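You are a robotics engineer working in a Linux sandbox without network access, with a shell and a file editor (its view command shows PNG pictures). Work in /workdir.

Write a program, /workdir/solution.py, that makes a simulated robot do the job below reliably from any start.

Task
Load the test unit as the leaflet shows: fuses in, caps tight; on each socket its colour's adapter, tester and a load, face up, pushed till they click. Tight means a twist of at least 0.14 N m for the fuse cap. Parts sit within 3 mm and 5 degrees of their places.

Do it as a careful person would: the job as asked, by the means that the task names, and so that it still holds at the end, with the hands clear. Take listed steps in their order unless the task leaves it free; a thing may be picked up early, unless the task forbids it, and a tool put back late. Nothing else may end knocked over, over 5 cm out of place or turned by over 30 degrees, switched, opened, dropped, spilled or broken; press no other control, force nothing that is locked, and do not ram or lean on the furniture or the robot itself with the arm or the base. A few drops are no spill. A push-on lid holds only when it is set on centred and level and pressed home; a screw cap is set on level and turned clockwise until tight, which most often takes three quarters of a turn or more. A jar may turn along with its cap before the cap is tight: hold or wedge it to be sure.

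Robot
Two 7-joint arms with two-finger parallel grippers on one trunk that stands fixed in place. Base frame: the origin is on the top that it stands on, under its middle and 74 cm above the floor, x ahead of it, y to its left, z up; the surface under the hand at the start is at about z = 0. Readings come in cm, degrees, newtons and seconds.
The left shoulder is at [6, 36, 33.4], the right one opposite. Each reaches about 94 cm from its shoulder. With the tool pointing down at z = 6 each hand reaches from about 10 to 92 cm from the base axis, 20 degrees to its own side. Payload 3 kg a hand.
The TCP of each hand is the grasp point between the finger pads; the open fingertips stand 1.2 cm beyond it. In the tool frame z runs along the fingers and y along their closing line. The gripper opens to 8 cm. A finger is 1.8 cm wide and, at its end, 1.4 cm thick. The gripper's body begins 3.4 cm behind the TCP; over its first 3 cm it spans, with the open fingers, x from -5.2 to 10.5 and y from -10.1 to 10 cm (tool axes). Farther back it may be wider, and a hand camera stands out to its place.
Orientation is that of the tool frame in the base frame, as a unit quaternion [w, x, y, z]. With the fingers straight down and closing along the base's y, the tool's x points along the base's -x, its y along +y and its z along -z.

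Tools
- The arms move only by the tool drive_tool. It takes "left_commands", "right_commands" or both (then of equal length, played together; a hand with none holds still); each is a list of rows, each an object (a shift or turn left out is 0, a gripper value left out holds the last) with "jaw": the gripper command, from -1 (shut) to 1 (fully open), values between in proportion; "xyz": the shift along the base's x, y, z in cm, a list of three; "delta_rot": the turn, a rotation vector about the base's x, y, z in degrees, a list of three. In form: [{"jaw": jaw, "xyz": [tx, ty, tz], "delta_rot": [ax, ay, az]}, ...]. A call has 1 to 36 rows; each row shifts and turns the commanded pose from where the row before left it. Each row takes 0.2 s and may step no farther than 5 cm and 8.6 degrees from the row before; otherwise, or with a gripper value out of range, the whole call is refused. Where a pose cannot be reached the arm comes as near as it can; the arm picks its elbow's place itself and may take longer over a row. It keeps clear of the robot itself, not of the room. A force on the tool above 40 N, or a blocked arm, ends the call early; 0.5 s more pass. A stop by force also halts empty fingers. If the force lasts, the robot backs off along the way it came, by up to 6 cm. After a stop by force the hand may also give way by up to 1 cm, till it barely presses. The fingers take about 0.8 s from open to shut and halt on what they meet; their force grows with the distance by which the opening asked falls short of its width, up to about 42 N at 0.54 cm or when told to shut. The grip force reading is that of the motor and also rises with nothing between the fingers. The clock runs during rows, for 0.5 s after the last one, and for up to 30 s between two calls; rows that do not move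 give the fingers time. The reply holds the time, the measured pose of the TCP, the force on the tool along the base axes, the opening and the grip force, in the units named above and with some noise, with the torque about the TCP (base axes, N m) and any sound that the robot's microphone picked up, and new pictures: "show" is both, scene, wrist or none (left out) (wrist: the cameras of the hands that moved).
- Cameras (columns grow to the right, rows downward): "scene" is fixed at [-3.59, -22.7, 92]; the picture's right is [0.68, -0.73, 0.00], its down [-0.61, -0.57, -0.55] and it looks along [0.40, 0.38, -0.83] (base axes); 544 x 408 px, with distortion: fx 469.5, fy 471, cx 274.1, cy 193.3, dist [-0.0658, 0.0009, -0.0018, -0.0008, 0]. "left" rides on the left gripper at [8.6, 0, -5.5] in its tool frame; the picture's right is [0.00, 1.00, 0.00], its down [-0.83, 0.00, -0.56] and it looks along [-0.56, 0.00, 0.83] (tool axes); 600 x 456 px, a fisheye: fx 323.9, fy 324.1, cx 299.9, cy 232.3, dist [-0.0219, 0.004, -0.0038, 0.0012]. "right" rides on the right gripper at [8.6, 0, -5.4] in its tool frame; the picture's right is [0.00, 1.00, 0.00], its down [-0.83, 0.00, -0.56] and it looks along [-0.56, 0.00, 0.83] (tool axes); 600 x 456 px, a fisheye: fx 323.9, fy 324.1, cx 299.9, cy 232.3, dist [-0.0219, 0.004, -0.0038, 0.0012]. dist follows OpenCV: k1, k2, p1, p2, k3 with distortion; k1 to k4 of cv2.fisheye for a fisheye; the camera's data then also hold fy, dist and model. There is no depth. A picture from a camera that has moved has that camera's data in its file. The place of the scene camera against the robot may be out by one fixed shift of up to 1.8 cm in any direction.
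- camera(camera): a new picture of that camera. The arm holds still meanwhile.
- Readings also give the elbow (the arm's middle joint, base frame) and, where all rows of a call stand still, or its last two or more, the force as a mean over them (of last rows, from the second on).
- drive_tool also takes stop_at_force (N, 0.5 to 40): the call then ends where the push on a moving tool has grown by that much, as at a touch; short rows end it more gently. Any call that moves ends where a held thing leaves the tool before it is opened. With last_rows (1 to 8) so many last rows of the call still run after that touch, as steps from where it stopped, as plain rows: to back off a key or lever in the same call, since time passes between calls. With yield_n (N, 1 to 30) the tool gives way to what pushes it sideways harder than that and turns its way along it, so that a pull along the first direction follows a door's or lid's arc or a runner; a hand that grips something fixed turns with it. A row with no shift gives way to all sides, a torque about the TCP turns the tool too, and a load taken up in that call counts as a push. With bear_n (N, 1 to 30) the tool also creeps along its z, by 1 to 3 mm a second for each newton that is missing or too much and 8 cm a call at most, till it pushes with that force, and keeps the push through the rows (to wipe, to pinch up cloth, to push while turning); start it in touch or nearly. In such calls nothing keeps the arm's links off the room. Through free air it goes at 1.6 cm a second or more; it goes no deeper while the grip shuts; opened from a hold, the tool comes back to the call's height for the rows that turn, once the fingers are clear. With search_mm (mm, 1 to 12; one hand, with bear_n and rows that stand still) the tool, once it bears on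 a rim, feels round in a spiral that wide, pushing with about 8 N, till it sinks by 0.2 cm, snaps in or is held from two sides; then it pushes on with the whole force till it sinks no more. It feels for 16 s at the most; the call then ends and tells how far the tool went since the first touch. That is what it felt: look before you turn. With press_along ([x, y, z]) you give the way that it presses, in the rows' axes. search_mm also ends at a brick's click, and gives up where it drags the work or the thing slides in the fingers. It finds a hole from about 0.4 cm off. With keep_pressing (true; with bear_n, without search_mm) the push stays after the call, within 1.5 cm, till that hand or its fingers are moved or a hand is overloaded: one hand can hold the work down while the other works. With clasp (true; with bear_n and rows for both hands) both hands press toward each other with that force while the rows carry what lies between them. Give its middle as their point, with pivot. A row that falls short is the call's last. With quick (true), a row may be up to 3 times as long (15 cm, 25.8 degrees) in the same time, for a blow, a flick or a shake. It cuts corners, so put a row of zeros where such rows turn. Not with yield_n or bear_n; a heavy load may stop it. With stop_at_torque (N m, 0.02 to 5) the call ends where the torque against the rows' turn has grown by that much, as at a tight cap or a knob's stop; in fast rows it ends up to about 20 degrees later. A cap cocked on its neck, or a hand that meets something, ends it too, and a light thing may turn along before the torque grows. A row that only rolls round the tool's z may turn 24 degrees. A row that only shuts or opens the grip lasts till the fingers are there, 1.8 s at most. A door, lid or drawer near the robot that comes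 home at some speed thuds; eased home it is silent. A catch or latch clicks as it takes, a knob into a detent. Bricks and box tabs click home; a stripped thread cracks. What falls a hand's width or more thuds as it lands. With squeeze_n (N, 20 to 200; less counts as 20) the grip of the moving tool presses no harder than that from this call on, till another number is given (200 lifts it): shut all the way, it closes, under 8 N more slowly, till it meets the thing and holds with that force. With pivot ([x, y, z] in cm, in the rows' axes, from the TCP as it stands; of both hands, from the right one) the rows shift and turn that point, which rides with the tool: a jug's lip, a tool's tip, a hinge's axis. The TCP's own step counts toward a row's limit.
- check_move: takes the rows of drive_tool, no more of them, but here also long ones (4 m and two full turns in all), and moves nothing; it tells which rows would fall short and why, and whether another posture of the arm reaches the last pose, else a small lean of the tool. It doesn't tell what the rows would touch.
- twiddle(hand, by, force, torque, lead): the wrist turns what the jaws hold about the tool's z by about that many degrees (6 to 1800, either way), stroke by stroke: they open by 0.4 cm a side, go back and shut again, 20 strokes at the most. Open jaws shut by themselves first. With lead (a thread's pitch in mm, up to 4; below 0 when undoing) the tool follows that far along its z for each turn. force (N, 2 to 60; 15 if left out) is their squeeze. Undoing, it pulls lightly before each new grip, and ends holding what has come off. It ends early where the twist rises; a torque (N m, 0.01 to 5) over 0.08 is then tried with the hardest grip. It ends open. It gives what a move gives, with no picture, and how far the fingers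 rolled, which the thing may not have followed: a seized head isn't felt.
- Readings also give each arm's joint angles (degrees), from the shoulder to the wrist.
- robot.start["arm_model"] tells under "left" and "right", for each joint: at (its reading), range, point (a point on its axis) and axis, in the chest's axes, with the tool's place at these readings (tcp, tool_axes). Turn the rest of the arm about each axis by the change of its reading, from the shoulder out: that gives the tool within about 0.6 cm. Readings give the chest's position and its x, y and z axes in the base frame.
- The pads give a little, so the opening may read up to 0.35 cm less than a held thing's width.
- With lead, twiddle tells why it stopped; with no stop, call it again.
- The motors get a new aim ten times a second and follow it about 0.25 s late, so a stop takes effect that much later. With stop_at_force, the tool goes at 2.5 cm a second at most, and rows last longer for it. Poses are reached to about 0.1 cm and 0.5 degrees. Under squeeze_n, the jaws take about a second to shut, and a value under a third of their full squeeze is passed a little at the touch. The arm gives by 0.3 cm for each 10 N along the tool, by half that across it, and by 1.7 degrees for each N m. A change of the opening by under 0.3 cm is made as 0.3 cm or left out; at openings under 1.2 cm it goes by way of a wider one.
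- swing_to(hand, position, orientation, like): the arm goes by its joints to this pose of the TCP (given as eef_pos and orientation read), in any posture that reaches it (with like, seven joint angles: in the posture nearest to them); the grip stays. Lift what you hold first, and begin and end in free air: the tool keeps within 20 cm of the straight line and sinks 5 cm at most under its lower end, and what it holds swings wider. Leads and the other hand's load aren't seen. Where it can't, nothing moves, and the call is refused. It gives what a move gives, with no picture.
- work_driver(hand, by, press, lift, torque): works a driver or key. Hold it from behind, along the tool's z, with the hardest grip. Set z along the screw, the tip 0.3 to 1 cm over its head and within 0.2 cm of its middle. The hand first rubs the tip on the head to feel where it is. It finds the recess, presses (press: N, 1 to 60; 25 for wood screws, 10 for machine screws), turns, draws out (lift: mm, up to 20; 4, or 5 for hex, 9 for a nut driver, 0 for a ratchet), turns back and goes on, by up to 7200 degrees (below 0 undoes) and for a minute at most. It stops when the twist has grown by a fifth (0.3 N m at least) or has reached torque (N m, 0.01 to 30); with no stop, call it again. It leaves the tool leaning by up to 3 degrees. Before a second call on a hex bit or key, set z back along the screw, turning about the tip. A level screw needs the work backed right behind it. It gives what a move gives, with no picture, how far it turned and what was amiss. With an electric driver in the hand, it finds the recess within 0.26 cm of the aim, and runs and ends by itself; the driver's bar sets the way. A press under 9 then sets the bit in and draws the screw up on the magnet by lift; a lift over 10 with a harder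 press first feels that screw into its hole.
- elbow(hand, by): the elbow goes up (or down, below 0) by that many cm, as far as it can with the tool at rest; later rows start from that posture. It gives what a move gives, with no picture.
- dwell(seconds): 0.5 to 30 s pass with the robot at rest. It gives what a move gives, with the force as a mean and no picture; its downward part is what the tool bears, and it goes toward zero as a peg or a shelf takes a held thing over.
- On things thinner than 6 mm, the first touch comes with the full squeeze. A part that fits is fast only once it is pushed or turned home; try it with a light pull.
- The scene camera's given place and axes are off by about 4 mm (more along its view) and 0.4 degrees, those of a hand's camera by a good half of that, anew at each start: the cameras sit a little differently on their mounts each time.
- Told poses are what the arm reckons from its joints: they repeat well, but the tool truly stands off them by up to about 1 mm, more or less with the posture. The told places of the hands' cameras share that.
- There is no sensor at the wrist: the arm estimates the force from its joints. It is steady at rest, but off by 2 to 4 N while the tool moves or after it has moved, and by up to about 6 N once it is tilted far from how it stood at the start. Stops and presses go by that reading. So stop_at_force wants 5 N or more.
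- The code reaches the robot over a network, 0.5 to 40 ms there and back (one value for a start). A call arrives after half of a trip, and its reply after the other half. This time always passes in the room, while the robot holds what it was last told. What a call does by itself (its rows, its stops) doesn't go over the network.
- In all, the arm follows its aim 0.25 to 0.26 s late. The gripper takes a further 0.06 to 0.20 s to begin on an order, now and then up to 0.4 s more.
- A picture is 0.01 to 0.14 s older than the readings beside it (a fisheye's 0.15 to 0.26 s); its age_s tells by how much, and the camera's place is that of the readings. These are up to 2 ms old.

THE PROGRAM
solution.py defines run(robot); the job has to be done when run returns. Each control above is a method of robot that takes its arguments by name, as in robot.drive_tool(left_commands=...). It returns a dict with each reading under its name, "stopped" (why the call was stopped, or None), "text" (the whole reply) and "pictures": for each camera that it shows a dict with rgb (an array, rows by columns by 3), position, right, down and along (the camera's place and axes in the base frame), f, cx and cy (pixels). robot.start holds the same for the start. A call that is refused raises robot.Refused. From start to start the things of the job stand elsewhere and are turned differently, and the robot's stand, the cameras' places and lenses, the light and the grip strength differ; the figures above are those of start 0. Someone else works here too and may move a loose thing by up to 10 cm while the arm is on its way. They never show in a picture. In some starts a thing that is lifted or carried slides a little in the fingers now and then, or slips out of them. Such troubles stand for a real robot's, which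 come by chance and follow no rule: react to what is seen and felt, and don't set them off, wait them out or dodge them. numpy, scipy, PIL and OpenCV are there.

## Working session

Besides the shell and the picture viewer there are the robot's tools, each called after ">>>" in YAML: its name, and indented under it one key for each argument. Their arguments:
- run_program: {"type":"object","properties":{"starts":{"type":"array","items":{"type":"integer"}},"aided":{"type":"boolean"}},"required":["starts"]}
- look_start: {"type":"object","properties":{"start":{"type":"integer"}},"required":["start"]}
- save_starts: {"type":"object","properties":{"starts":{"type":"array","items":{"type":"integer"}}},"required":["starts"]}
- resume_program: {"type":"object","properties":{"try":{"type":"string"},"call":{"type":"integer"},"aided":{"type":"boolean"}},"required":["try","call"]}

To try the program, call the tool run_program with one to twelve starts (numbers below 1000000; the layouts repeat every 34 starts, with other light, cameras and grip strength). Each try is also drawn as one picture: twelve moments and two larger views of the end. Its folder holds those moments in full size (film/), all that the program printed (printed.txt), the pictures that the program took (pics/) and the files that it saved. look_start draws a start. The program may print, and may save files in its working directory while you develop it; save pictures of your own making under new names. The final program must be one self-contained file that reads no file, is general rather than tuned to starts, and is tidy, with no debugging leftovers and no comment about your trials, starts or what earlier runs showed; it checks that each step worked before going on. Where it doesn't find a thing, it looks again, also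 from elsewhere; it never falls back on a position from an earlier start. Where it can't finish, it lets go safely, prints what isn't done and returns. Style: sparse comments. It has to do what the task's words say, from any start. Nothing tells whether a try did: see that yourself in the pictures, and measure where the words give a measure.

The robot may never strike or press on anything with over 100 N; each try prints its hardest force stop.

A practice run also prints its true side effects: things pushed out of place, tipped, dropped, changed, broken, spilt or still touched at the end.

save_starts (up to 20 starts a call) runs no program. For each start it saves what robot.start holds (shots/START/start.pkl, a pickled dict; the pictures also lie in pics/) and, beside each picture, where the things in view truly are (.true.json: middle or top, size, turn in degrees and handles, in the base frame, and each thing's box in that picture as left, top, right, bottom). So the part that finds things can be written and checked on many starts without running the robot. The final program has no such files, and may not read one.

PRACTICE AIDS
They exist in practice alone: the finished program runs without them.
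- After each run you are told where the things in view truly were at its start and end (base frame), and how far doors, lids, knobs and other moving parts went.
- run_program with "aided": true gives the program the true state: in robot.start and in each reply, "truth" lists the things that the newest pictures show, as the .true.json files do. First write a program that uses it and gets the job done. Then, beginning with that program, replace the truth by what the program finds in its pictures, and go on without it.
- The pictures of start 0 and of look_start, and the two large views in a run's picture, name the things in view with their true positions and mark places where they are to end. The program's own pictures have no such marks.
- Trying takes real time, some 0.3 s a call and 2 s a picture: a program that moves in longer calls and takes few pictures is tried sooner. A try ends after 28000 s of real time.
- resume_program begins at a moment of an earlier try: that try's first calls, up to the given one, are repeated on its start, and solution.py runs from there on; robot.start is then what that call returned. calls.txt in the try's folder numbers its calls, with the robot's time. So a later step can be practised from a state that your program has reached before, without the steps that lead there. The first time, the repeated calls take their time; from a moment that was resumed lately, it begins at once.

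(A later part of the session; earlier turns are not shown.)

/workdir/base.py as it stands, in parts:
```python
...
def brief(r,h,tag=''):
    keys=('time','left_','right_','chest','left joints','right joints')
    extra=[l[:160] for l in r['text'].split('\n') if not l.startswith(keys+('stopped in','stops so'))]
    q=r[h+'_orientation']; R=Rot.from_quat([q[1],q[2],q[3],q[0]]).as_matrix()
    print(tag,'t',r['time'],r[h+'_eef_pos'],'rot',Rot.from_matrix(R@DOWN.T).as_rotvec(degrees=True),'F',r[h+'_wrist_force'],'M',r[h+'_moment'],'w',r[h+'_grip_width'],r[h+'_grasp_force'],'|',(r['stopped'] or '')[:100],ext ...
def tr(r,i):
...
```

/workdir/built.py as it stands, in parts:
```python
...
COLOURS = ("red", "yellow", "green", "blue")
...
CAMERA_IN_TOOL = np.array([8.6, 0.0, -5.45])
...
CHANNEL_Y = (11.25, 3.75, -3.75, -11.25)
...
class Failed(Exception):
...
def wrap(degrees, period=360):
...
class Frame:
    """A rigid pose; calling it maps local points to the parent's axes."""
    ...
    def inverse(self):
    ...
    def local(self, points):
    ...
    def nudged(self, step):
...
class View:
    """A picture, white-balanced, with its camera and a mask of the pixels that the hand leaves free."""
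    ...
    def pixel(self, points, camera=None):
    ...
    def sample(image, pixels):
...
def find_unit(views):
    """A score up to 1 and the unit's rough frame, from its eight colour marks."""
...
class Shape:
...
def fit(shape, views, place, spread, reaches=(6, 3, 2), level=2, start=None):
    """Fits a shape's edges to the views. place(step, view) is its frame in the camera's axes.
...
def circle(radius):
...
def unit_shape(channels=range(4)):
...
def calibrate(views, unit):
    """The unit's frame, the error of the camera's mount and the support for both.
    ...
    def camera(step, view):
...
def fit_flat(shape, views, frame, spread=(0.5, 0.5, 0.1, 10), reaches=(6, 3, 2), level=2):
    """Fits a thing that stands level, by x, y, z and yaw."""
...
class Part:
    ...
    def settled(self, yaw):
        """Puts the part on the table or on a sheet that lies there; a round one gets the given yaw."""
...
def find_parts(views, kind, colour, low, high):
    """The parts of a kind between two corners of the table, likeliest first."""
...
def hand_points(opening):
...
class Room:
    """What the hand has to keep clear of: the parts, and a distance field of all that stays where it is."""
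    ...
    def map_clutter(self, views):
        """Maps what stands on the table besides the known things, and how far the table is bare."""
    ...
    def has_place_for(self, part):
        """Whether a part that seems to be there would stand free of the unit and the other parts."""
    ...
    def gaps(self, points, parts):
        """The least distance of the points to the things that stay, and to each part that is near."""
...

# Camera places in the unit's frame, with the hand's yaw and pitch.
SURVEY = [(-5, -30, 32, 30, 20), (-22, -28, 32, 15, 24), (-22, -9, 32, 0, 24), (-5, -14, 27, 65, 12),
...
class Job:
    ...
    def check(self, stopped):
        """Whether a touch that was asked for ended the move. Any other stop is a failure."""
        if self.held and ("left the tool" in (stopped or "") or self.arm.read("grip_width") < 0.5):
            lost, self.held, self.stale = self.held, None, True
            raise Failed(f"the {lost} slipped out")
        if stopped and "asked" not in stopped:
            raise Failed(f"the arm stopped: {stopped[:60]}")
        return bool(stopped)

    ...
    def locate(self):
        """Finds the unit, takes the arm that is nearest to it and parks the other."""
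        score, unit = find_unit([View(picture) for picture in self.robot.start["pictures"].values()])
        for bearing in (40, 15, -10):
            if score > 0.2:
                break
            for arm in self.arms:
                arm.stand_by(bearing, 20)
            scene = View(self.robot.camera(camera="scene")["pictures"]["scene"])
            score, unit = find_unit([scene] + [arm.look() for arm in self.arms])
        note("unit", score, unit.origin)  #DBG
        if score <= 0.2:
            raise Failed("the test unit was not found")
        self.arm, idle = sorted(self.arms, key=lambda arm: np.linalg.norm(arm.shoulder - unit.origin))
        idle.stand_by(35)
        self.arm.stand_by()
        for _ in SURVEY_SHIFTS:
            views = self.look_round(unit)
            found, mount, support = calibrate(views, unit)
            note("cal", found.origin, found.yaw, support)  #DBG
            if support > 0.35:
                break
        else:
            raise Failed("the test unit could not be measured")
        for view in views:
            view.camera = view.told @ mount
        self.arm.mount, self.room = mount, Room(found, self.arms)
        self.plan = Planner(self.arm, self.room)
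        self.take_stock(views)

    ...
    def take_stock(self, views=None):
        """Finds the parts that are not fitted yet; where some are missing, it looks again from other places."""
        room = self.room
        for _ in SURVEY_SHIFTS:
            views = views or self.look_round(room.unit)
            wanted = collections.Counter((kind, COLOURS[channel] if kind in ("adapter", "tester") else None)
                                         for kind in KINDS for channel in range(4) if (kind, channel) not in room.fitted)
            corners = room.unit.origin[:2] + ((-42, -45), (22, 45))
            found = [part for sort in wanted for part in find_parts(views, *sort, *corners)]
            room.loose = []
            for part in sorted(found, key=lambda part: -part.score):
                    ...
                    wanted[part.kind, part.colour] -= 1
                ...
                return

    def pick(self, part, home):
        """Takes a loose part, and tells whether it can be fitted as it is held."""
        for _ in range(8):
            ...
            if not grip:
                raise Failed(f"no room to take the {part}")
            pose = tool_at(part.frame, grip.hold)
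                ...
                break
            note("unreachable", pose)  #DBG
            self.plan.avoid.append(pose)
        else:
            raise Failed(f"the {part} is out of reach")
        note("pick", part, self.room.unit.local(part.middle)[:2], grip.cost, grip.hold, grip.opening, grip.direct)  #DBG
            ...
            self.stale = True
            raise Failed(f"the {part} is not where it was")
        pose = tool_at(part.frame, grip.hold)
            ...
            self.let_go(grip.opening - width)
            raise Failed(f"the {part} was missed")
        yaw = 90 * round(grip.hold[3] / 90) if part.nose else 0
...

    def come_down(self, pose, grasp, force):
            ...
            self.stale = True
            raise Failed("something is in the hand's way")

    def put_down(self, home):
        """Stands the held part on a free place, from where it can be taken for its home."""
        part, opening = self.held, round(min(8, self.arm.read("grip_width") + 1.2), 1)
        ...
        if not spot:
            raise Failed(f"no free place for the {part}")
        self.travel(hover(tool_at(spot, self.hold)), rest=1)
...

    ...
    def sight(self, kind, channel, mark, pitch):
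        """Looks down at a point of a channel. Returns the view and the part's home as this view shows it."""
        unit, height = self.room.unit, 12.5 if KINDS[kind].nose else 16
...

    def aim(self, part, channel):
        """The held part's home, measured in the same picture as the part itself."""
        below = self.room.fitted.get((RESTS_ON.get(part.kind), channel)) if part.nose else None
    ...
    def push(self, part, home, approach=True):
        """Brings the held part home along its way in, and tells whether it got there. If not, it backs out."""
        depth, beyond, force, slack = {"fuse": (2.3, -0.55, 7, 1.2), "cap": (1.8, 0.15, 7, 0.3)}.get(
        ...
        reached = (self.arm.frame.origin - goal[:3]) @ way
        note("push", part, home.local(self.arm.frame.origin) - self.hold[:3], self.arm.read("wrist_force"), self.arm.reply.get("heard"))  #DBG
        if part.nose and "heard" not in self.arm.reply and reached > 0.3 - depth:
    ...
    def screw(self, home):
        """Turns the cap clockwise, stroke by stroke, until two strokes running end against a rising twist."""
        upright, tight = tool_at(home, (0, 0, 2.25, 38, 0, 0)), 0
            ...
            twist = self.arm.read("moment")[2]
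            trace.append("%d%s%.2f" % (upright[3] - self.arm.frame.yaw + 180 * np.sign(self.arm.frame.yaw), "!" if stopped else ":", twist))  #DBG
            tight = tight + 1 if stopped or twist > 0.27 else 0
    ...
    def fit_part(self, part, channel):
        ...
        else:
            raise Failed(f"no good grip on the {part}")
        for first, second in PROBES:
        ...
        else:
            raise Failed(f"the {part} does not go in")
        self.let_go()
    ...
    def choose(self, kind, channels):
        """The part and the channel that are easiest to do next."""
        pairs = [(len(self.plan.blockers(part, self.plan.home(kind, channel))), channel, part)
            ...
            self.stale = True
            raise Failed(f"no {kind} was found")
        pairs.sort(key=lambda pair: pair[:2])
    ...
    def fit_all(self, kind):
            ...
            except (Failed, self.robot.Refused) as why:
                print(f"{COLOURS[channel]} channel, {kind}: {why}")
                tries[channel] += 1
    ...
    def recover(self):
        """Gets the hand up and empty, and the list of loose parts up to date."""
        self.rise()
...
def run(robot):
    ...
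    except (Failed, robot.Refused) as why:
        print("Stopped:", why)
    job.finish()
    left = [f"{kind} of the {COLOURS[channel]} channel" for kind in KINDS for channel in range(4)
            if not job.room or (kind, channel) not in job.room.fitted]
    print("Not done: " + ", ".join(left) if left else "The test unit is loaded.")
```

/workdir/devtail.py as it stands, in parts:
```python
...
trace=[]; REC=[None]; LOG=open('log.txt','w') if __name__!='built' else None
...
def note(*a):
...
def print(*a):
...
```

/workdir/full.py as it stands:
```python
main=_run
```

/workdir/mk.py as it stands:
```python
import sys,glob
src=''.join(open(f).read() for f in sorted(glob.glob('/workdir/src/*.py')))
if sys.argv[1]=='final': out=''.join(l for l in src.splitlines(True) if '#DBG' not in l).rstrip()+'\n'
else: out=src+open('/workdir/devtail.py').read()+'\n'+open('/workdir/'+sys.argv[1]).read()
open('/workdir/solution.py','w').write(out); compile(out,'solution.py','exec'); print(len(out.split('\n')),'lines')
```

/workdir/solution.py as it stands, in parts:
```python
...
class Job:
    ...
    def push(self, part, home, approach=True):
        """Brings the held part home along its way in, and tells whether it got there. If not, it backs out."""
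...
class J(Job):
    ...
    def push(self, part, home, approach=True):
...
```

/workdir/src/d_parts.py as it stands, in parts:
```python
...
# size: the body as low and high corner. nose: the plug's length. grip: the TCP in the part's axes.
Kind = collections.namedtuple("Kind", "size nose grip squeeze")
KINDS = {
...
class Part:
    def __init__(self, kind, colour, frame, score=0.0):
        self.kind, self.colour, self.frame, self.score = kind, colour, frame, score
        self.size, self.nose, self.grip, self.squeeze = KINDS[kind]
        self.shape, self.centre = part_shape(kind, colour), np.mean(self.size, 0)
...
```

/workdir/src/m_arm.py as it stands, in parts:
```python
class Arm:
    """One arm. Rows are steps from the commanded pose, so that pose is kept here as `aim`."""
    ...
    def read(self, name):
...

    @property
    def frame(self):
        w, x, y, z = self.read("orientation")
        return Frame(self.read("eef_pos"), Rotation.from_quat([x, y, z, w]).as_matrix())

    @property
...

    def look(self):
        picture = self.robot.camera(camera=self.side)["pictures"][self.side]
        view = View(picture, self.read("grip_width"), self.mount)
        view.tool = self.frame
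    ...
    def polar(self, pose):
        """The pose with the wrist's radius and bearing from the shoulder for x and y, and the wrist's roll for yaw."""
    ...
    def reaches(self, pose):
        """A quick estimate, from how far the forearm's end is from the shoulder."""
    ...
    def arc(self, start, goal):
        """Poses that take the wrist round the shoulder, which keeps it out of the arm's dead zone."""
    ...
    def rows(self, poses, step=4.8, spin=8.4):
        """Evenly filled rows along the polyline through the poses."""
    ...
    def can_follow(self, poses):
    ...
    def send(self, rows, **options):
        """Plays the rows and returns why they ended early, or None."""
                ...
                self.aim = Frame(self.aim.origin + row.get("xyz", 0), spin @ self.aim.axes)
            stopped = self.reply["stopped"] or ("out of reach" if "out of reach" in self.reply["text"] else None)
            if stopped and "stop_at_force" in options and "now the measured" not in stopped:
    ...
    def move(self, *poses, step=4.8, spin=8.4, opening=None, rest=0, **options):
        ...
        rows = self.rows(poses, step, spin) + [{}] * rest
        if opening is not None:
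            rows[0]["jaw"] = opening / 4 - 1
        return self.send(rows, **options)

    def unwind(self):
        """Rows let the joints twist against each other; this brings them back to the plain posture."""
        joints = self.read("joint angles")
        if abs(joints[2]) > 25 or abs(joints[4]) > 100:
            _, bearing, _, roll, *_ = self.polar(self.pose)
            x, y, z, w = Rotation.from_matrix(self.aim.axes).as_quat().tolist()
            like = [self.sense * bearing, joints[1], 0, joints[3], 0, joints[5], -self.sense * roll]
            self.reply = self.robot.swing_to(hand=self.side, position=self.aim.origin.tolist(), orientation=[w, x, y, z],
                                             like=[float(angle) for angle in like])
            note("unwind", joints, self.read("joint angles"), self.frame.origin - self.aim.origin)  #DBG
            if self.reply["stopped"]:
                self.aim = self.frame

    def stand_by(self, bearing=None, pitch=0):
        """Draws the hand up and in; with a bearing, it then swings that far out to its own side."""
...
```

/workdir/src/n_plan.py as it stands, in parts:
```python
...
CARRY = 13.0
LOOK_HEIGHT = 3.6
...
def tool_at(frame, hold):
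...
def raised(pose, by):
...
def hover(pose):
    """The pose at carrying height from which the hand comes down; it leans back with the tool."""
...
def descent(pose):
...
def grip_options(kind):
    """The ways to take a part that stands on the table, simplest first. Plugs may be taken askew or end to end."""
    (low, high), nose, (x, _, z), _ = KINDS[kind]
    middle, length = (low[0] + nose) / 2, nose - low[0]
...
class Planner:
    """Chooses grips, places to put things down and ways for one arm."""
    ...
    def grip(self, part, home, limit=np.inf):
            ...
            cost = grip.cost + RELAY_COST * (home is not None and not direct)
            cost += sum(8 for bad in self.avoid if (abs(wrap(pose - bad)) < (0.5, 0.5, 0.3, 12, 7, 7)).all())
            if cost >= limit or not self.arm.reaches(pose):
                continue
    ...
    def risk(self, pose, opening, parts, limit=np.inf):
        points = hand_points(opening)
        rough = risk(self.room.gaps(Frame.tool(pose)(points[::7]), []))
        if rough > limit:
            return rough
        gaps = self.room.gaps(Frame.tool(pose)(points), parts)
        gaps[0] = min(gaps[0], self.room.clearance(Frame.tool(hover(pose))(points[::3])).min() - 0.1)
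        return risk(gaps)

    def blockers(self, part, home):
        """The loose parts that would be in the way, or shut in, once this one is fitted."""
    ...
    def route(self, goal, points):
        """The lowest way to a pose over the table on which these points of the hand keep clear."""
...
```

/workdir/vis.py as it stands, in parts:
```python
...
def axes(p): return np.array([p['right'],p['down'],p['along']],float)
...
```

```bash
cd /workdir && cp -r src src_v1 && python3 - <<'EOF'
import re
p='src/m_arm.py'; s=open(p).read()
s=s.replace('''        if opening is not None:
            rows[0]["jaw"] = opening / 4 - 1
        return self.send(rows, **options)
''','''        if opening is not None:
            rows[0]["jaw"] = opening / 4 - 1
        stopped = self.send(rows, **options)
        if rest and not stopped:  # at rest in free air, the reading shows how far the aim has drifted
            drift = self.aim.inverse() @ self.frame
            self.aim = self.aim.nudged(0.7 * np.r_[drift.origin, Rotation.from_matrix(drift.axes).as_rotvec(True)])
        return stopped
''')
s=s.replace('''        if abs(joints[2]) > 25 or abs(joints[4]) > 100:
            _, bearing, _, roll, *_ = self.polar(self.pose)
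            x, y, z, w = Rotation.from_matrix(self.aim.axes).as_quat().tolist()
            like = [self.sense * bearing, joints[1], 0, joints[3], 0, joints[5], -self.sense * roll]
            self.reply = self.robot.swing_to(hand=self.side, position=self.aim.origin.tolist(), orientation=[w, x, y, z],
                                             like=[float(angle) for angle in like])
            note("unwind", joints, self.read("joint angles"), self.frame.origin - self.aim.origin)  #DBG
            if self.reply["stopped"]:
                self.aim = self.frame
''','''        if abs(joints[2]) < 28 and abs(joints[4]) < 100:
            return None
        _, bearing, _, roll, *_ = self.polar(self.pose)
        x, y, z, w = Rotation.from_matrix(self.aim.axes).as_quat().tolist()
        like = np.array([self.sense * bearing, joints[1], 0, joints[3], 0, joints[5], -self.sense * roll])
        try:
            self.reply = self.robot.swing_to(hand=self.side, position=self.aim.origin.tolist(),
                                             orientation=[w, x, y, z], like=like.tolist())
        except self.robot.Refused:
            return None
        if self.reply["stopped"]:
            self.aim = self.frame
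        return self.reply["stopped"]
''')
open(p,'w').write(s)

p='src/n_plan.py'; s=open(p).read()
s=s.replace('''            cost += sum(8 for bad in self.avoid if (abs(wrap(pose - bad)) < (0.5, 0.5, 0.3, 12, 7, 7)).all())
''','')
s=s.replace('''        points = hand_points(opening)
        rough = risk(self.room.gaps(Frame.tool(pose)(points[::7]), []))
        if rough > limit:
            return rough
''','''        points = hand_points(opening)
        failures = sum(8 for bad in self.avoid if (abs(wrap(pose - bad)) < (0.8, 0.8, 0.3, 12, 7, 7)).all())
        rough = failures + risk(self.room.gaps(Frame.tool(pose)(points[::7]), []))
        if rough > limit:
            return rough
''')
s=s.replace('''        return risk(gaps)

    def blockers''','''        return failures + risk(gaps)

    def blockers''')
open(p,'w').write(s)
EOF
cat > src/p_job.py <<'EOF'
# Camera places in the unit's frame, with the hand's yaw and pitch.
SURVEY = [(-5, -30, 32, 30, 20), (-22, -28, 32, 15, 24), (-22, -9, 32, 0, 24), (-5, -14, 27, 65, 12),
          (-5, -6, 32, 0, 20), (-5, 14, 27, -65, 12), (-22, 9, 32, 0, 24), (-22, 28, 32, -15, 24),
          (-5, 30, 32, -30, 20)]
SURVEY_SHIFTS = ((0, 0, 0), (2, 5, 1), (-3, -5, 1))
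RESTS_ON = {"cap": "fuse", "tester": "adapter", "load": "tester"}
CAP_TRAVEL = 0.47
TRIES = 5


class Job:
    def __init__(self, robot):
        self.robot, self.arms = robot, [Arm(robot, side) for side in ("left", "right")]
        self.arm = self.room = self.plan = self.held = self.hold = None
        self.surveys, self.stale, self.doubted, self.done = 0, False, [], set()

    def check_grip(self):
        if self.held and ("left the tool" in (self.arm.reply["stopped"] or "") or self.arm.read("grip_width") < 0.5):
            lost, self.held, self.stale = self.held, None, True
            note("LOST", lost, self.room.unit.local(self.arm.frame.origin))  #DBG
            raise Failed(f"the {lost} slipped out")

    def check(self, stopped):
        """Whether a touch that was asked for ended the move. Any other stop is a failure."""
        self.check_grip()
        if stopped and "asked" not in stopped:
            raise Failed(f"the arm stopped: {stopped[:60]}")
        return bool(stopped)

    def go(self, *poses, **options):
        return self.check(self.arm.move(*poses, **options))

    def travel(self, goal, **options):
        """Goes over all that stands on the table to a pose, and tells whether the arm got there."""
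        points = hand_points(8.0 if options.get("opening") == 8 else 5.0)[::2]
        if self.held:
            points = np.vstack([points, Frame.tool(self.hold).local(self.held.points)])
        self.check(self.arm.unwind())
        for _ in range(3):
            way = self.plan.route(goal, points) if self.plan else self.arm.arc(self.arm.pose, goal)
            stopped = self.arm.move(*way, **options)
            self.check(None if stopped == "out of reach" else stopped)
            self.check(self.arm.unwind())
            if not stopped:
                return True
        return False

    def get_above(self, pose, **options):
        """Goes to where the hand comes down from, and tells whether it can go on to the pose."""
        if self.travel(hover(pose), **options) and self.arm.can_follow(descent(pose)[1:]):
            return True
        note("unreachable", pose)  #DBG
        self.plan.avoid.append(pose)
        return False

    def come_down(self, pose, grasp, force):
        if self.go(pose, stop_at_force=force, rest=1) and self.arm.frame.origin[2] > pose[2] + 0.3:
            self.plan.avoid.append(grasp)
            self.stale = True
            raise Failed("something is in the hand's way")

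    def rise(self):
        if self.arm.pose[2] < CARRY - 1:
            self.go(*descent(self.arm.pose)[1::-1])

    def shut(self, squeeze):
        self.check(self.arm.send([{"jaw": -1}], squeeze_n=squeeze))
        return self.arm.read("grip_width")

    def let_go(self, by=1.0):
        self.held = None
        self.check(self.arm.send([{"jaw": min(8, self.arm.read("grip_width") + by) / 4 - 1}]))

    def glimpse_unit(self):
        views = [View(picture) for picture in self.robot.start["pictures"].values()]
        for bearing in (40, 15, -10, 60):
            score, unit = max((find_unit([view]) for view in views), key=lambda found: found[0])
            note("unit", score, unit and unit.origin)  #DBG
            if score > 0.35:
                return unit
            for arm in self.arms:
                arm.stand_by(bearing, 20)
            views = [View(self.robot.camera(camera="scene")["pictures"]["scene"])] + [arm.look() for arm in self.arms]
        raise Failed("the test unit was not found")

    def locate(self):
        """Takes the arm that is nearest to the unit, parks the other and measures the unit and the camera."""
        unit, support = self.glimpse_unit(), 0
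        self.arm, idle = sorted(self.arms, key=lambda arm: np.linalg.norm(arm.shoulder - unit.origin))
        idle.stand_by(35)
        self.arm.stand_by()
        while support < 0.5 - 0.03 * self.surveys:
            if self.surveys > len(SURVEY_SHIFTS):
                raise Failed("the test unit could not be measured")
            views = self.look_round(unit)
            unit = find_unit(views)[1] or unit
            found, mount, support = calibrate(views, unit)
            note("cal", found.origin, found.yaw, support)  #DBG
        for view in views:
            view.camera = view.told @ mount
        self.arm.mount, self.room = mount, Room(found, self.arms)
        self.plan = Planner(self.arm, self.room)
        self.take_stock(views)

    def look_round(self, unit):
        views, shift = [], SURVEY_SHIFTS[self.surveys % len(SURVEY_SHIFTS)]
        self.surveys += 1
        for *place, yaw, pitch in SURVEY:
            angles = unit.yaw + yaw, pitch, 0
            pose = np.r_[unit(np.add(place, shift)) - Frame.tool((0, 0, 0, *angles))(CAMERA_IN_TOOL), angles]
            if self.arm.reaches(pose) and self.travel(pose, opening=8, rest=1):
                views.append(self.arm.look())
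        if len(views) < 3:
            raise Failed("the table could not be looked over")
        return views

    def take_stock(self, views=None):
        """Finds the parts that are not fitted yet; where some are missing, it looks again from other places."""
        room = self.room
        for _ in SURVEY_SHIFTS:
            views = views or self.look_round(room.unit)
            wanted = collections.Counter(
                (kind, COLOURS[channel] if kind in ("adapter", "tester") else None)
                for kind in KINDS for channel in range(4) if (kind, channel) not in room.fitted)
            corners = room.unit.origin[:2] + ((-42, -45), (22, 45))
            found = [part for sort in wanted for part in find_parts(views, *sort, *corners)]
            room.loose = []
            for part in sorted(found, key=lambda part: -part.score):
                if part.score > 0.52 and wanted[part.kind, part.colour] and room.has_place_for(part):
                    wanted[part.kind, part.colour] -= 1
                    room.loose.append(part.settled(room.unit.yaw))
            room.map_clutter(views)
            views, self.stale = None, False
            note("stock", len(room.loose), dict(+wanted))  #DBG
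            if not wanted.total():
                return

    def pick(self, part, home):
        """Takes a loose part, and tells whether it can be fitted as it is held."""
        for _ in range(6):
            grip = self.plan.grip(part, home, 45)
            if not grip:
                raise Failed(f"no room to take the {part}")
            pose = tool_at(part.frame, grip.hold)
            note("pick", part, self.room.unit.local(part.middle)[:2], grip.cost, grip.hold, grip.opening, grip.direct)  #DBG
            if self.get_above(pose, opening=grip.opening):
                break
        else:
            raise Failed(f"the {part} is out of reach")
        self.come_down(raised(pose, LOOK_HEIGHT), pose, 12)
        frame, support = fit_flat(part.shape, [self.arm.look()], part.frame, (0.3, 0.3, 0.07, 3), (12, 7, 4, 3, 2))
        note("low", support, part.frame.local(frame.origin), frame.yaw - part.frame.yaw)  #DBG
        if support > 0.42:
            part.frame = frame if part.nose else Frame(frame.origin, part.frame.axes)
        elif all(np.linalg.norm(part.middle - place) > 0.7 for place in self.doubted):
            self.doubted.append(part.middle)
            self.stale = True
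            raise Failed(f"the {part} is not where it was")
        pose = tool_at(part.frame, grip.hold)
        self.go(raised(pose, LOOK_HEIGHT - 0.3))
        self.come_down(pose, pose, 9)
        square = self.take(part, grip.hold, grip.opening)
        self.room.loose.remove(part)
        self.rise()
        return grip.direct and square

    def take(self, part, hold, opening):
        """Shuts the fingers on a part, and tells whether they hold it square across."""
        x, _, z = part.frame.local(self.arm.frame.origin)
        width, least = self.shut(200 if part.nose else 30), 2 * part.size[1][1]
        note("shut", width, x, z)  #DBG
        if not least - 0.35 < width < opening - 0.2:
            self.stale = True
            self.let_go(opening - width)
            raise Failed(f"the {part} was missed")
        self.held, self.hold = part, np.array([x, 0, z, 90 * round(hold[3] / 90) if part.nose else 0, hold[4], 0])
        return width < least + 0.25

    def put_down(self, home):
        """Stands the held part on a free place, from where it can be taken for its home."""
        part, opening = self.held, round(min(8, self.arm.read("grip_width") + 1.2), 1)
        for _ in range(6):
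            spot = self.plan.spot(part, self.hold, opening, home)
            if spot and self.get_above(tool_at(spot, self.hold), rest=1):
                break
        else:
            raise Failed(f"no free place for the {part}")
        self.feel_hold(self.arm.look())
        pose = tool_at(spot, self.hold)
        note("put", part, self.room.unit.local(spot.origin)[:2], spot.yaw)  #DBG
        self.go(raised(pose, LOOK_HEIGHT), raised(pose, 1.2))
        self.go(raised(pose, -0.1), step=0.2, stop_at_force=6)
        self.let_go(1.2)
        part.frame = spot
        self.room.loose.append(part)
        self.rise()

    def feel_hold(self, view):
        """Looks whether the part has slid down or tipped between the fingers."""
        def hold(step):
            return self.hold + (0, 0, step[0], 0, step[1], 0)

        if self.held.kind == "fuse":
            return
        tool = view.camera.inverse() @ view.tool
        step, support = fit(self.held.shape, [view], lambda step, _: tool @ Frame.tool(hold(step)).inverse(),
                            (0.2, 3), (20, 12, 7, 4, 3), 1)
        note("hand", support, step)  #DBG
        if support > 0.3 and (step[0] > 0.12 or abs(step[1]) > 3.2):
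            self.hold = hold(step)

    def sight(self, kind, channel, mark, pitch):
        """Looks down at a point of a channel. Returns the view and the part's home as this view shows it."""
        unit, height = self.room.unit, 12.5 if KINDS[kind].nose else 16
        x, _, z = Frame.tool((0, 0, height, 0, pitch, 0))(CAMERA_IN_TOOL)
        x = min(5.5, mark - x - (z - 5) * math.tan(math.radians(27 - pitch)))
        if not self.travel(tool_at(unit, (x, CHANNEL_Y[channel], height, 0, pitch, 0)), rest=1):
            raise Failed("the channel is out of reach")
        view, near = self.arm.look(), range(max(0, channel - 1), min(4, channel + 2))
        seen, support = fit_flat(unit_shape(near), [view], unit, (0.15, 0.15, 0.1, 0.3), (8, 4, 3, 2))
        shift = unit.inverse() @ self.plan.home(kind, channel)
        note("sight", support, (unit @ shift).local((seen @ shift).origin), seen.yaw - unit.yaw)  #DBG
        return view, (seen if support > 0.4 else unit) @ shift

    def aim(self, part, channel):
        """The held part's home, measured in the same picture as the part itself."""
        below = self.room.fitted.get((RESTS_ON.get(part.kind), channel)) if part.nose else None
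        mark = self.room.unit.local(below.middle)[0] if below else 2 if part.nose else 4.2
        view, home = self.sight(part.kind, channel, mark, self.hold[4])
        self.feel_hold(view)
        if below:
            port = Frame((below.size[0][0], 0, 0))
            seen, support = fit_flat(below.shape, [view], home @ port.inverse(), (0.15, 0.1, 0.04, 1), (8, 4, 3, 2))
            note("below", support, home.local((seen @ port).origin), seen.yaw - home.yaw)  #DBG
            if support > 0.4:
                home = seen @ port
        return home

    def set_in(self, part, home):
        """Brings the held part home along its way in, and tells whether it got there. If not, it backs out."""
        depth, beyond, rim = {"fuse": (2.3, -0.55, -1.2), "cap": (1.8, 0.15, -0.45)}.get(
            part.kind, (part.nose, 0.9, 0.28 - part.nose))
        way = home.axes[:, 0] if part.nose else -home.axes[:, 2]
        goal = raised(tool_at(home, self.hold), 0.06 if part.nose else 0)

        def along(distance):
            return goal + np.r_[way * distance, 0, 0, 0]

        def reached():
            return (self.arm.frame.origin - goal[:3]) @ way

        start = along(-depth - 0.6)
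        self.go(raised(start, self.arm.pose[2] - start[2]), raised(start, 2.5))
        self.come_down(start, start, 10)
        self.go(along(-depth - 0.3), rest=1)
        self.go(along(beyond), step=0.2, stop_at_force=24 if part.nose else 7)
        note("push", part, home.local(self.arm.frame.origin) - self.hold[:3], self.arm.read("wrist_force"), self.arm.reply.get("heard"))  #DBG
        if reached() < rim:
            self.arm.send([{}], bear_n=24 if part.nose else 6, search_mm=4, press_along=way.tolist())
            note("search", home.local(self.arm.frame.origin) - self.hold[:3], self.arm.reply.get("heard"))  #DBG
            self.check_grip()
        if reached() > rim and part.nose and "snap" not in str(self.arm.reply.get("heard")):
            self.press(way)
        inside = reached() > rim
        self.go(self.arm.pose + np.r_[way * (0 if inside else -depth - 0.6 - reached()), 0, 0, 0])
        return inside

    def press(self, way):
        """Pushes the held plug on until it clicks or bears hard, and takes the force off again."""
        for force in (14, 30):
            if force > 14:
                self.go(self.arm.pose - np.r_[0.05 * way, 0, 0, 0], rest=1)
            pushing = -np.dot(self.arm.read("wrist_force"), way)
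            self.go(self.arm.pose + np.r_[1.4 * way, 0, 0, 0], step=0.15, stop_at_force=float(np.clip(30 - pushing, 6, 30)))
            note("press", self.room.unit.local(self.arm.frame.origin) - self.hold[:3], pushing, self.arm.read("wrist_force"), self.arm.reply.get("heard"))  #DBG
            break

    def bring(self, part, channel):
        home = self.plan.home(part.kind, channel)
        for other in self.plan.blockers(part, home):
            self.pick(other, None)
            self.put_down(None)
        for _ in range(3):
            if self.pick(part, home):
                break
            self.put_down(home)
        else:
            raise Failed(f"no good grip on the {part}")
        for offset in (0, 0.15, -0.15):
            part.frame = self.aim(part, channel)
            if self.set_in(part, part.frame @ Frame((0, 0, offset) if part.nose else (offset, 0, 0))):
                self.room.fitted[part.kind, channel] = part
                return self.let_go()
            self.rise()
        raise Failed(f"the {part} does not go in")

    def screw(self, home):
        """Turns the cap clockwise, stroke by stroke, until two strokes running end against a rising twist."""
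        upright, tight = tool_at(home, (0, 0, 2.25, 38, 0, 0)), 0
        self.go(upright - (0, 0, 0, 38, 0, 0))
        for _ in range(24):
            self.go(upright, spin=20)
            self.shut(30)
            stopped = self.go(upright - (0, 0, 0, 76, 0, 0), spin=6 if tight else 13, stop_at_torque=0.25)
            twist = self.arm.read("moment")[2]
            trace.append("%d%s%.2f" % (wrap(upright[3] - self.arm.pose[3]), "!" if stopped else ":", twist))  #DBG
            tight = tight + 1 if stopped or twist > 0.27 else 0
            self.let_go()
            if tight == 2:
                break
        self.go(upright - (0, 0, 0, 38, 0, 0), spin=20)
        note("screw", " ".join(trace)); trace.clear()  #DBG
        return tight == 2

    def inspect(self, part, channel):
        """Whether a part that was set in is seen to be all the way home. If it is gone, it counts as loose again."""
        self.rise()
        mark = self.room.unit.local(self.plan.home(part.kind, channel)(part.centre))[0]
        view, home = self.sight(part.kind, channel, mark, np.clip(self.arm.pose[4], 0, 25))
        if part.kind == "fuse":
            end, panel = (view.sample(view.rgb, view.pixel(home(np.insert(circle(radius), 2, z, 1)))).mean()
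                          for radius, z in ((0.25, 3.8), (1.8, 1.65)))
            there = seated = end > 1.3 * panel
            note("seen", end, panel)  #DBG
        else:
            home = home @ Frame((0, 0, 0 if part.nose else -CAP_TRAVEL))
            spread = (0.4, 0.1, 0.05, 1) if part.nose else (0.03, 0.05, 0.4, 1)
            part.frame, support = fit_flat(part.shape, [view], home, spread, (10, 6, 4, 3, 2))
            x, _, z = home.local(part.frame.origin)
            there, seated = support > 0.35, x > -0.48 if part.nose else z < 0.17
            note("seen", support, home.local(part.frame.origin))  #DBG
        if not there:
            del self.room.fitted[part.kind, channel]
            self.stale = True
            raise Failed(f"the {part} is not in its place")
        return seated

    def take_again(self, part, frame):
        """Brings the open fingers down round a part that is set in."""
        hold, opening = np.array([*part.grip, 0, 0, 0]), 2 * part.size[1][1] + 1.2
        pose = tool_at(frame, hold)
        if not self.get_above(pose, opening=opening):
            raise Failed(f"the {part} is out of reach")
        self.come_down(raised(pose, LOOK_HEIGHT), pose, 12)
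        self.come_down(pose, pose, 9)
        return hold, opening

    def secure(self, part, channel, in_hand):
        """Screws a cap tight, and makes sure that a part is home."""
        home = part.frame if in_hand else self.plan.home(part.kind, channel)
        if part.kind == "cap":
            if not in_hand:
                self.inspect(part, channel)
                self.take_again(part, home)
            if not self.screw(home):
                raise Failed("the cap does not get tight")
        if self.inspect(part, channel):
            return
        if part.nose:
            self.take(part, *self.take_again(part, part.frame))
            self.held = None
            self.press(home.axes[:, 0])
            self.let_go()
        if not self.inspect(part, channel):
            raise Failed(f"the {part} is not all the way home")

    def choose(self, kind, channels):
        """The part and the channel that are easiest to do next."""
        pairs = [(len(self.plan.blockers(part, self.plan.home(kind, channel))), channel, part)
                 for channel in channels for part in self.room.loose
                 if part.kind == kind and part.colour in (None, COLOURS[channel])]
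        if not pairs:
            self.stale = True
            raise Failed(f"no {kind} was found")
        pairs.sort(key=lambda pair: pair[:2])
        best, limit = pairs[0], 5
        for pair in pairs:
            grip = self.plan.grip(pair[2], self.plan.home(kind, pair[1]), limit - 3 * pair[0])
            if grip:
                best, limit = pair, grip.cost + 3 * pair[0] - 0.5
        return best[2], best[1]

    def fit_all(self, kind):
        fitted = self.room.fitted
        tries = {channel: 0 for channel in range(4) if kind not in RESTS_ON or (RESTS_ON[kind], channel) in self.done}
        while tries:
            channels = [channel for channel in tries if (kind, channel) in fitted]
            channels = channels or [channel for channel in tries if tries[channel] == min(tries.values())]
            channel = channels[0]
            try:
                self.recover()
                new = (kind, channel) not in fitted
                if new:
                    part, channel = self.choose(kind, channels)
                    self.bring(part, channel)
                self.secure(fitted[kind, channel], channel, new)
                self.done.add((kind, channel))
                del tries[channel]
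            except (Failed, self.robot.Refused) as why:
                print(f"{COLOURS[channel]} channel, {kind}: {why}")
                tries[channel] += 1
                if tries[channel] == TRIES:
                    del tries[channel]

    def recover(self):
        """Gets the hand up and empty, and the list of loose parts up to date."""
        if not self.held and self.arm.pose[2] < CARRY - 1 and self.arm.read("grasp_force") > 5:
            self.let_go()
        self.rise()
        if self.held:
            self.put_down(None)
        if self.stale:
            self.take_stock()

    def finish(self):
        """Leaves the hand empty and clear of the work."""
        for _ in range(3 if self.room else 0):
            try:
                self.stale = False
                self.recover()
                if self.travel(tool_at(self.room.unit, (-5, 0, 30, 0, 0, 0))):
                    return
            except (Failed, self.robot.Refused) as why:
                print("Clearing the hand:", why)


def run(robot):
    job = Job(robot)
    try:
        job.locate()
        for kind in KINDS:
            job.fit_all(kind)
    except (Failed, robot.Refused) as why:
        print("Stopped:", why)
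    job.finish()
    left = [f"{kind} of the {COLOURS[channel]} channel" for kind in KINDS for channel in range(4)
            if (kind, channel) not in job.done]
    print("Not done: " + ", ".join(left) if left else "The test unit is loaded.")
EOF
grep -h -E "push|again|search" runs/028_start*/log.txt | head -60; grep -h -o "grasp_force[^,]*" runs/029_start1/calls.txt | head -3; head -c 1500 runs/029_start1/calls.txt
```

```text
33 59 push fuse [-0.02 0.04 2.52] [-1.4 0.7 1] None
40 66 push fuse [0.08 0.04 2.36] [-0.4 0.8 1.4] None
47 74 push fuse [0.02 0 0.52] [-0.4 -0.8 0.4] None
65 97 push fuse [-0.01 0.02 2.21] [-0.8 -1.3 1.2] None
72 104 push fuse [0.04 0.04 2.26] [-0.9 -0.9 1.4] None
79 110 push fuse [0.04 0.1 2.16] [-0.7 -0.5 1.9] None
86 117 push fuse [0.06 0.01 2.18] [0 0.1 1.4] None
93 125 push fuse [0.07 0.12 0.93] [-2.2 0.3 1.1] None
111 144 push fuse [0.04 -0.02 2.3] [-0.9 -1.5 0.2] None
118 151 push fuse [0.04 0 2.29] [-0.3 -0.6 0.7] None
125 159 push fuse [0.06 -0.01 0.63] [-0.3 -2.9 1.8] None
143 180 push fuse [0.08 0.11 2.23] [-2 0.1 0.3] None
150 187 push fuse [0.05 0.14 2.22] [0 1 1.3] None
157 194 push fuse [0.08 -0.01 2.2] [-1.4 -0.3 1.1] None
164 201 push fuse [0.06 0.03 2.21] [-0.4 0.8 0.9] None
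171 208 push fuse [0.09 -0.01 2.2] [0.5 -0.2 0.5] None
192 233 push fuse [0.13 -0.01 2.23] [-0.8 -0.3 0.5] None
199 241 push fuse [0.09 -0.07 1.32] [-0.5 -0.1 0.4] None
206 248 push fuse [0.07 -0 2.05] [-0.8 -1.6 1.8] None
213 254 push fuse [0.07 -0.1 2.06] [-0.8 -2.4 -0.2] None
220 262 push fuse [0.11 0.07 1.32] [-0.7 -0.5 0.7] None
241 288 push fuse [0.07 -0.02 2.16] [-1 0 -0.5] None
248 295 push fuse [0.12 -0.04 2.4] [-1.3 -0.3 1.2] None
255 302 push fuse [0.11 -0.02 0.5] [-1 0.3 0.5] None
273 324 push cap [0.09 -0.04 0.31] [-1.1 -1 1.4] None
280 332 push cap [0.11 -0 0.78] [-0.8 -1.2 1.9] None
287 340 push cap [0.08 -0.1 0.07] [-0.7 -0.3 1.6] None
371 460 push cap [0.02 -0.04 0.34] [0.7 -1.4 1.7] None
378 468 push cap [-0.03 -0.03 0.62] [-0.4 0.5 0] None
385 476 push cap [0.08 -0.09 0.06] [1.7 -2.3 0.3] None
469 598 push cap [-0.07 -0.02 0.38] [-0.8 -0.1 1.2] None
476 606 push cap [-0.04 -0 0.79] [0 0.3 1.9] None
483 614 push cap [-0.02 -0.08 0.14] [-0.2 -0.7 1.6] None
585 759 push cap [0.03 -0.01 0.26] [-0.2 -0.8 3.2] None
669 875 push red adapter [-1.69 0.02 0.05] [-0.3 -0.3 0.4] None
676 887 push red adapter [-0.18 -0.03 -0.08] [-0.4 -0.9 -2] snap
33 57 push fuse [-0.03 -0.04 2.4] [-1.1 -1.6 3.3] None
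40 63 push fuse [0.01 -0.03 2.59] [-0.8 0 2.4] None
47 70 push fuse [-0.03 -0.07 2.51] [0 0.7 2.7] None
54 76 push fuse [-0.02 -0 2.52] [-1.1 -1.5 2.7] None
61 82 push fuse [-0.04 -0.01 2.56] [0.1 -1.2 2.8] None
82 108 push fuse [-0.09 -0.1 2.47] [1.5 -0.8 2.1] None
89 115 push fuse [-0.01 -0.02 2.53] [-0.7 0.7 1.2] None
96 121 push fuse [-0 -0.11 2.51] [-2.1 -1.4 1.5] None
103 128 push fuse [-0.04 -0.09 2.58] [0.5 0.7 4.5] None
110 134 push fuse [-0.06 -0.03 2.5] [0.7 -0.1 3.1] None
131 161 push fuse [-0.03 0 2.5] [-1 -1.5 3] None
138 168 push fuse [-0.01 -0.05 2.61] [0.2 -0.4 2.9] None
145 174 push fuse [-0.05 0.01 2.73] [-0.2 -2.7 3.9] None
152 181 push fuse [-0.05 -0.01 2.77] [0 -1.4 3.5] None
159 189 push fuse [-0.04 -0.06 2.59] [-1 -2.9 2.3] None
180 216 push fuse [-0.02 -0.04 2.48] [1.7 -0.4 3.3] None
187 222 push fuse [-0.12 -0.03 2.51] [0.1 0.1 2.7] None
194 228 push fuse [-0.04 -0.09 2.45] [0 0 2.3] None
201 235 push fuse [-0.12 -0.07 2.52] [-0.9 -2.1 2.1] None
208 241 push fuse [-0.07 -0.05 2.53] [-0.3 -0.7 4.3] None
229 268 push fuse [-0.13 0.01 2.49] [0.7 0 3.1] None
236 274 push fuse [-0.09 -0 2.54] [-0.7 -1.9 2.6] None
243 280 push fuse [-0.09 -0.01 2.56] [-0.4 -0.7 2.3] None
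250 287 push fuse [-0.13 -0.02 2.59] [0.6 -1.1 2.7] None
1 7.8 s drive_tool
2 8.7 s drive_tool
3 12.1 s drive_tool
4 13.2 s swing_to
5 13.3 s camera
6 14.9 s drive_tool
7 15.6 s swing_to
8 15.7 s camera
9 16.4 s swing_to
10 18.0 s drive_tool
11 18.0 s camera
12 20.4 s drive_tool
13 20.4 s camera
14 22.8 s drive_tool
15 22.9 s camera
16 25.3 s drive_tool
17 25.3 s camera
18 27.7 s drive_tool
19 27.7 s camera
20 29.3 s drive_tool
21 29.4 s camera
22 31.0 s drive_tool
23 31.0 s camera
24 52.3 s check_move
25 55.3 s drive_tool
26 57.1 s swing_to
27 60.2 s drive_tool
28 60.3 s camera
29 61.1 s drive_tool
30 63.1 s drive_tool
31 64.3 s drive_tool
32 65.4 s drive_tool
33 68.2 s drive_tool
34 70.0 s swing_to
35 70.0 s camera
36 70.8 s drive_tool
37 72.5 s drive_tool
38 73.5 s drive_tool
39 76.2 s drive_tool
40 77.3 s drive_tool
41 78.3 s drive_tool
42 79.2 s drive_tool
43 79.2 s camera
44 81.0 s check_move
45 83.9 s drive_tool
46 85.4 s swing_to
47 88.5 s drive_tool
48 88.6 s camera
49 89.4 s drive_tool
50 91.4 s drive_tool
51 92.6 s drive_tool
52 93.7 s drive_tool
53 96.6 s drive_tool
54 96.6 s camera
55 97.6 s drive_tool
56 99.3 s drive_tool
57 100.3 s drive_tool
58 101.5 s drive_tool
59 106.8 s drive_tool
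60 108.2 s drive_tool
61 109.1 s drive_tool
62 110.0 s drive_tool
63 110.1 s camera
64 110.8 s check_move
65 113.0 s drive_tool
66 115.0 s swing_to
67 118.2 s drive_tool
68 118.2 s camera
69 119.0 s drive_tool
70 121.0 s drive_tool
71 122.2 s drive_tool
72 123.3 s drive_tool
73 125.8 s drive_tool
74 125.9 s camera
75 126.7 s drive_tool
```

```bash
cd /workdir && python3 - <<'EOF'
p='src/p_job.py'; s=open(p).read()
a=s.index('    def press(self, way):'); b=s.index('    def bring(')
s=s[:a]+'''    def push(self, way, distance, force):
        """Pushes slowly until the force is met, and tells whether something clicked."""
        self.arm.move(self.arm.pose + np.r_[way * distance, 0, 0, 0], step=0.2, stop_at_force=force)
        note("push", self.room.unit.local(self.arm.frame.origin) - self.hold[:3], self.arm.reply.get("heard"), (self.arm.reply["stopped"] or "-")[30:70])  #DBG
        self.check_grip()
        return self.arm.clicked

'''+s[b:]
a=s.index('        self.go(along(beyond), step=0.2'); b=s.index('        inside = reached() > rim')
s=s[:a]+'''        self.push(way, depth + 0.3 + beyond, 24 if part.nose else 7)
        note("at", part, home.local(self.arm.frame.origin) - self.hold[:3])  #DBG
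        if reached() < rim:
            self.arm.send([{}], bear_n=24 if part.nose else 6, search_mm=4, press_along=way.tolist())
            note("search", home.local(self.arm.frame.origin) - self.hold[:3], self.arm.reply.get("heard"))  #DBG
            self.check_grip()
        if part.nose and reached() > rim and not self.arm.clicked:
            self.push(way, 1.5, 30)
'''+s[b:]
s=s.replace('''        """Pushes slowly until the force is met, and tells whether something clicked."""''','''        """Pushes slowly until the force is met."""''').replace('''        self.check_grip()
        return self.arm.clicked
''','''        self.check_grip()
''')
s=s.replace("self.press(home.axes[:, 0])","self.push(home.axes[:, 0], 2, 30)")
s=s.replace('''        self.check(self.arm.send([{"jaw": -1}], squeeze_n=squeeze))''','''        self.gripping = True
        self.check(self.arm.send([{"jaw": -1}], squeeze_n=squeeze))''')
s=s.replace('''        self.held = None
        self.check(self.arm.send([{"jaw": min(8''','''        self.held, self.gripping = None, False
        self.check(self.arm.send([{"jaw": min(8''')
s=s.replace('''self.surveys, self.stale, self.doubted, self.done = 0, False, [], set()''','''self.surveys, self.stale, self.gripping, self.doubted, self.done = 0, False, False, [], set()''')
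s=s.replace('''        if not self.held and self.arm.pose[2] < CARRY - 1 and self.arm.read("grasp_force") > 5:''','''        if self.gripping and not self.held:''')
open(p,'w').write(s)
p='src/m_arm.py'; s=open(p).read()
s=s.replace('''    def look(self):''','''    @property
    def clicked(self):
        return "snap" in str(self.reply.get("heard"))

    def look(self):''')
open(p,'w').write(s)
p='src/d_parts.py'; s=open(p).read()
s=s.replace('"size nose grip squeeze"','"size nose grip"').replace(', 20),\n',"),\n").replace(', 42),\n','),\n').replace(', 200),\n','),\n').replace("self.size, self.nose, self.grip, self.squeeze = KINDS[kind]","self.size, self.nose, self.grip = KINDS[kind]")
open(p,'w').write(s)
p='src/n_plan.py'; s=open(p).read()
s=s.replace("(low, high), nose, (x, _, z), _ = KINDS[kind]","(low, high), nose, (x, _, z) = KINDS[kind]")
open(p,'w').write(s)
EOF
sed -n '/^Kind/,/^}/p' src/d_parts.py; python3 mk.py full.py; python3 -m pyflakes solution.py 2>/dev/null | head; cat t15.py | head -40; grep -c . runs/029_start0/log.txt
```

```text
Kind = collections.namedtuple("Kind", "size nose grip")
KINDS = {
    "fuse": Kind(((-0.5, -0.5, 0), (0.5, 0.5, 3.8)), 0, (0, 0, 3.4)),
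    "cap": Kind(((-1.4, -1.4, 0), (1.4, 1.4, 2.8)), 0, (0, 0, 2.4)),
    "adapter": Kind(((-5.0, -2.2, -1.4), (0, 2.2, 1.4)), 1.6, (-3.3, 0, 0.5)),
    "tester": Kind(((-5.5, -1.2, -0.8), (0, 1.2, 0.8)), 1.2, (-3.5, 0, 0.6)),
    "load": Kind(((-4.0, -1.4, -1.0), (0, 1.4, 1.0)), 1.2, (-2.4, 0, 0.5)),
}
1421 lines
from ld import *
import os
class Rb: pass
def setup(r):
    R=rec(r); rb=Rb(); rb.start=R[0][2]
    AP,u,m=pickle.load(open('det/%s.pkl'%r,'rb'))
    arms=sorted((Arm(rb,s) for s in('left','right')),key=lambda a:np.linalg.norm(a.shoulder-u.origin))
    room=Room(u,arms); room.loose=[Part(*a) for a in AP]
    for p in room.loose: p.frame=Frame.flat(*p.frame.origin[:2],(.2 if p.kind=='adapter' else 0)-p.size[0][2],p.frame.yaw if p.nose else u.yaw)
    f='det/%s.map.pkl'%r
    if os.path.exists(f): room.field,room.bare=pickle.load(open(f,'rb')); room.field=np.float32(room.field)
    else:
        V,_,_=survey(r)
        for v in V: v.camera=v.told@m
        room.map_clutter(V); pickle.dump((np.float16(room.field),room.bare),open(f,'wb'))
    return arms[0],room
def desc(pl,p,g):
    gp=pl.room.gaps(Frame.tool(tool_at(p.frame,g.hold))(hand_points(g.opening)),[q for q in pl.room.parts if q is not p])
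    return '%s(%.0f,%.0f) c%.1f gap%.2f#%d %s o%.1f'%(p.kind[0],*pl.room.unit.local(p.middle)[:2],g.cost,gp.min(),gp.argmin(),(g.hold-np.r_[p.grip,0,0,0]).round(1).tolist(),g.opening)
def move(pl,p,g,home,out):
    room=pl.room; room.loose.remove(p); hold=g.hold.copy(); hold[1]=0; hold[3]=90*round(hold[3]/90)*(p.nose>0); hold[5]=0
    f=pl.spot(p,hold,g.opening,home)
    if f is None: out.append('NOSPOT'); return False
    p.frame=f; room.loose.append(p); out.append('>'); return True
if __name__=='__main__':
  for r in [R_(int(a)) for a in sys.argv[1:]] or RUNS:
    arm,room=setup(r); pl=Planner(arm,room); out=[]; t0=time.time()
    for kind in KINDS:
        todo=[0,1,2,3]
        while todo:
            best=None; lim=5
            for c in (todo if KINDS[kind].nose else todo[:1]):
                home=pl.home(kind,c)
                for p in room.loose:
                    if p.kind==kind and p.colour in(None,COLOURS[c]):
                        b=pl.blockers(p,home); g=pl.grip(p,home,lim-3*len(b))
                        if g or not best: best=(c,p,home,b)
                        if g: lim=g.cost+3*len(b)-.5
            if not best: out.append('NOGRIP '+kind); break
            c,p,home,b=best; todo.remove(c)
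338
```

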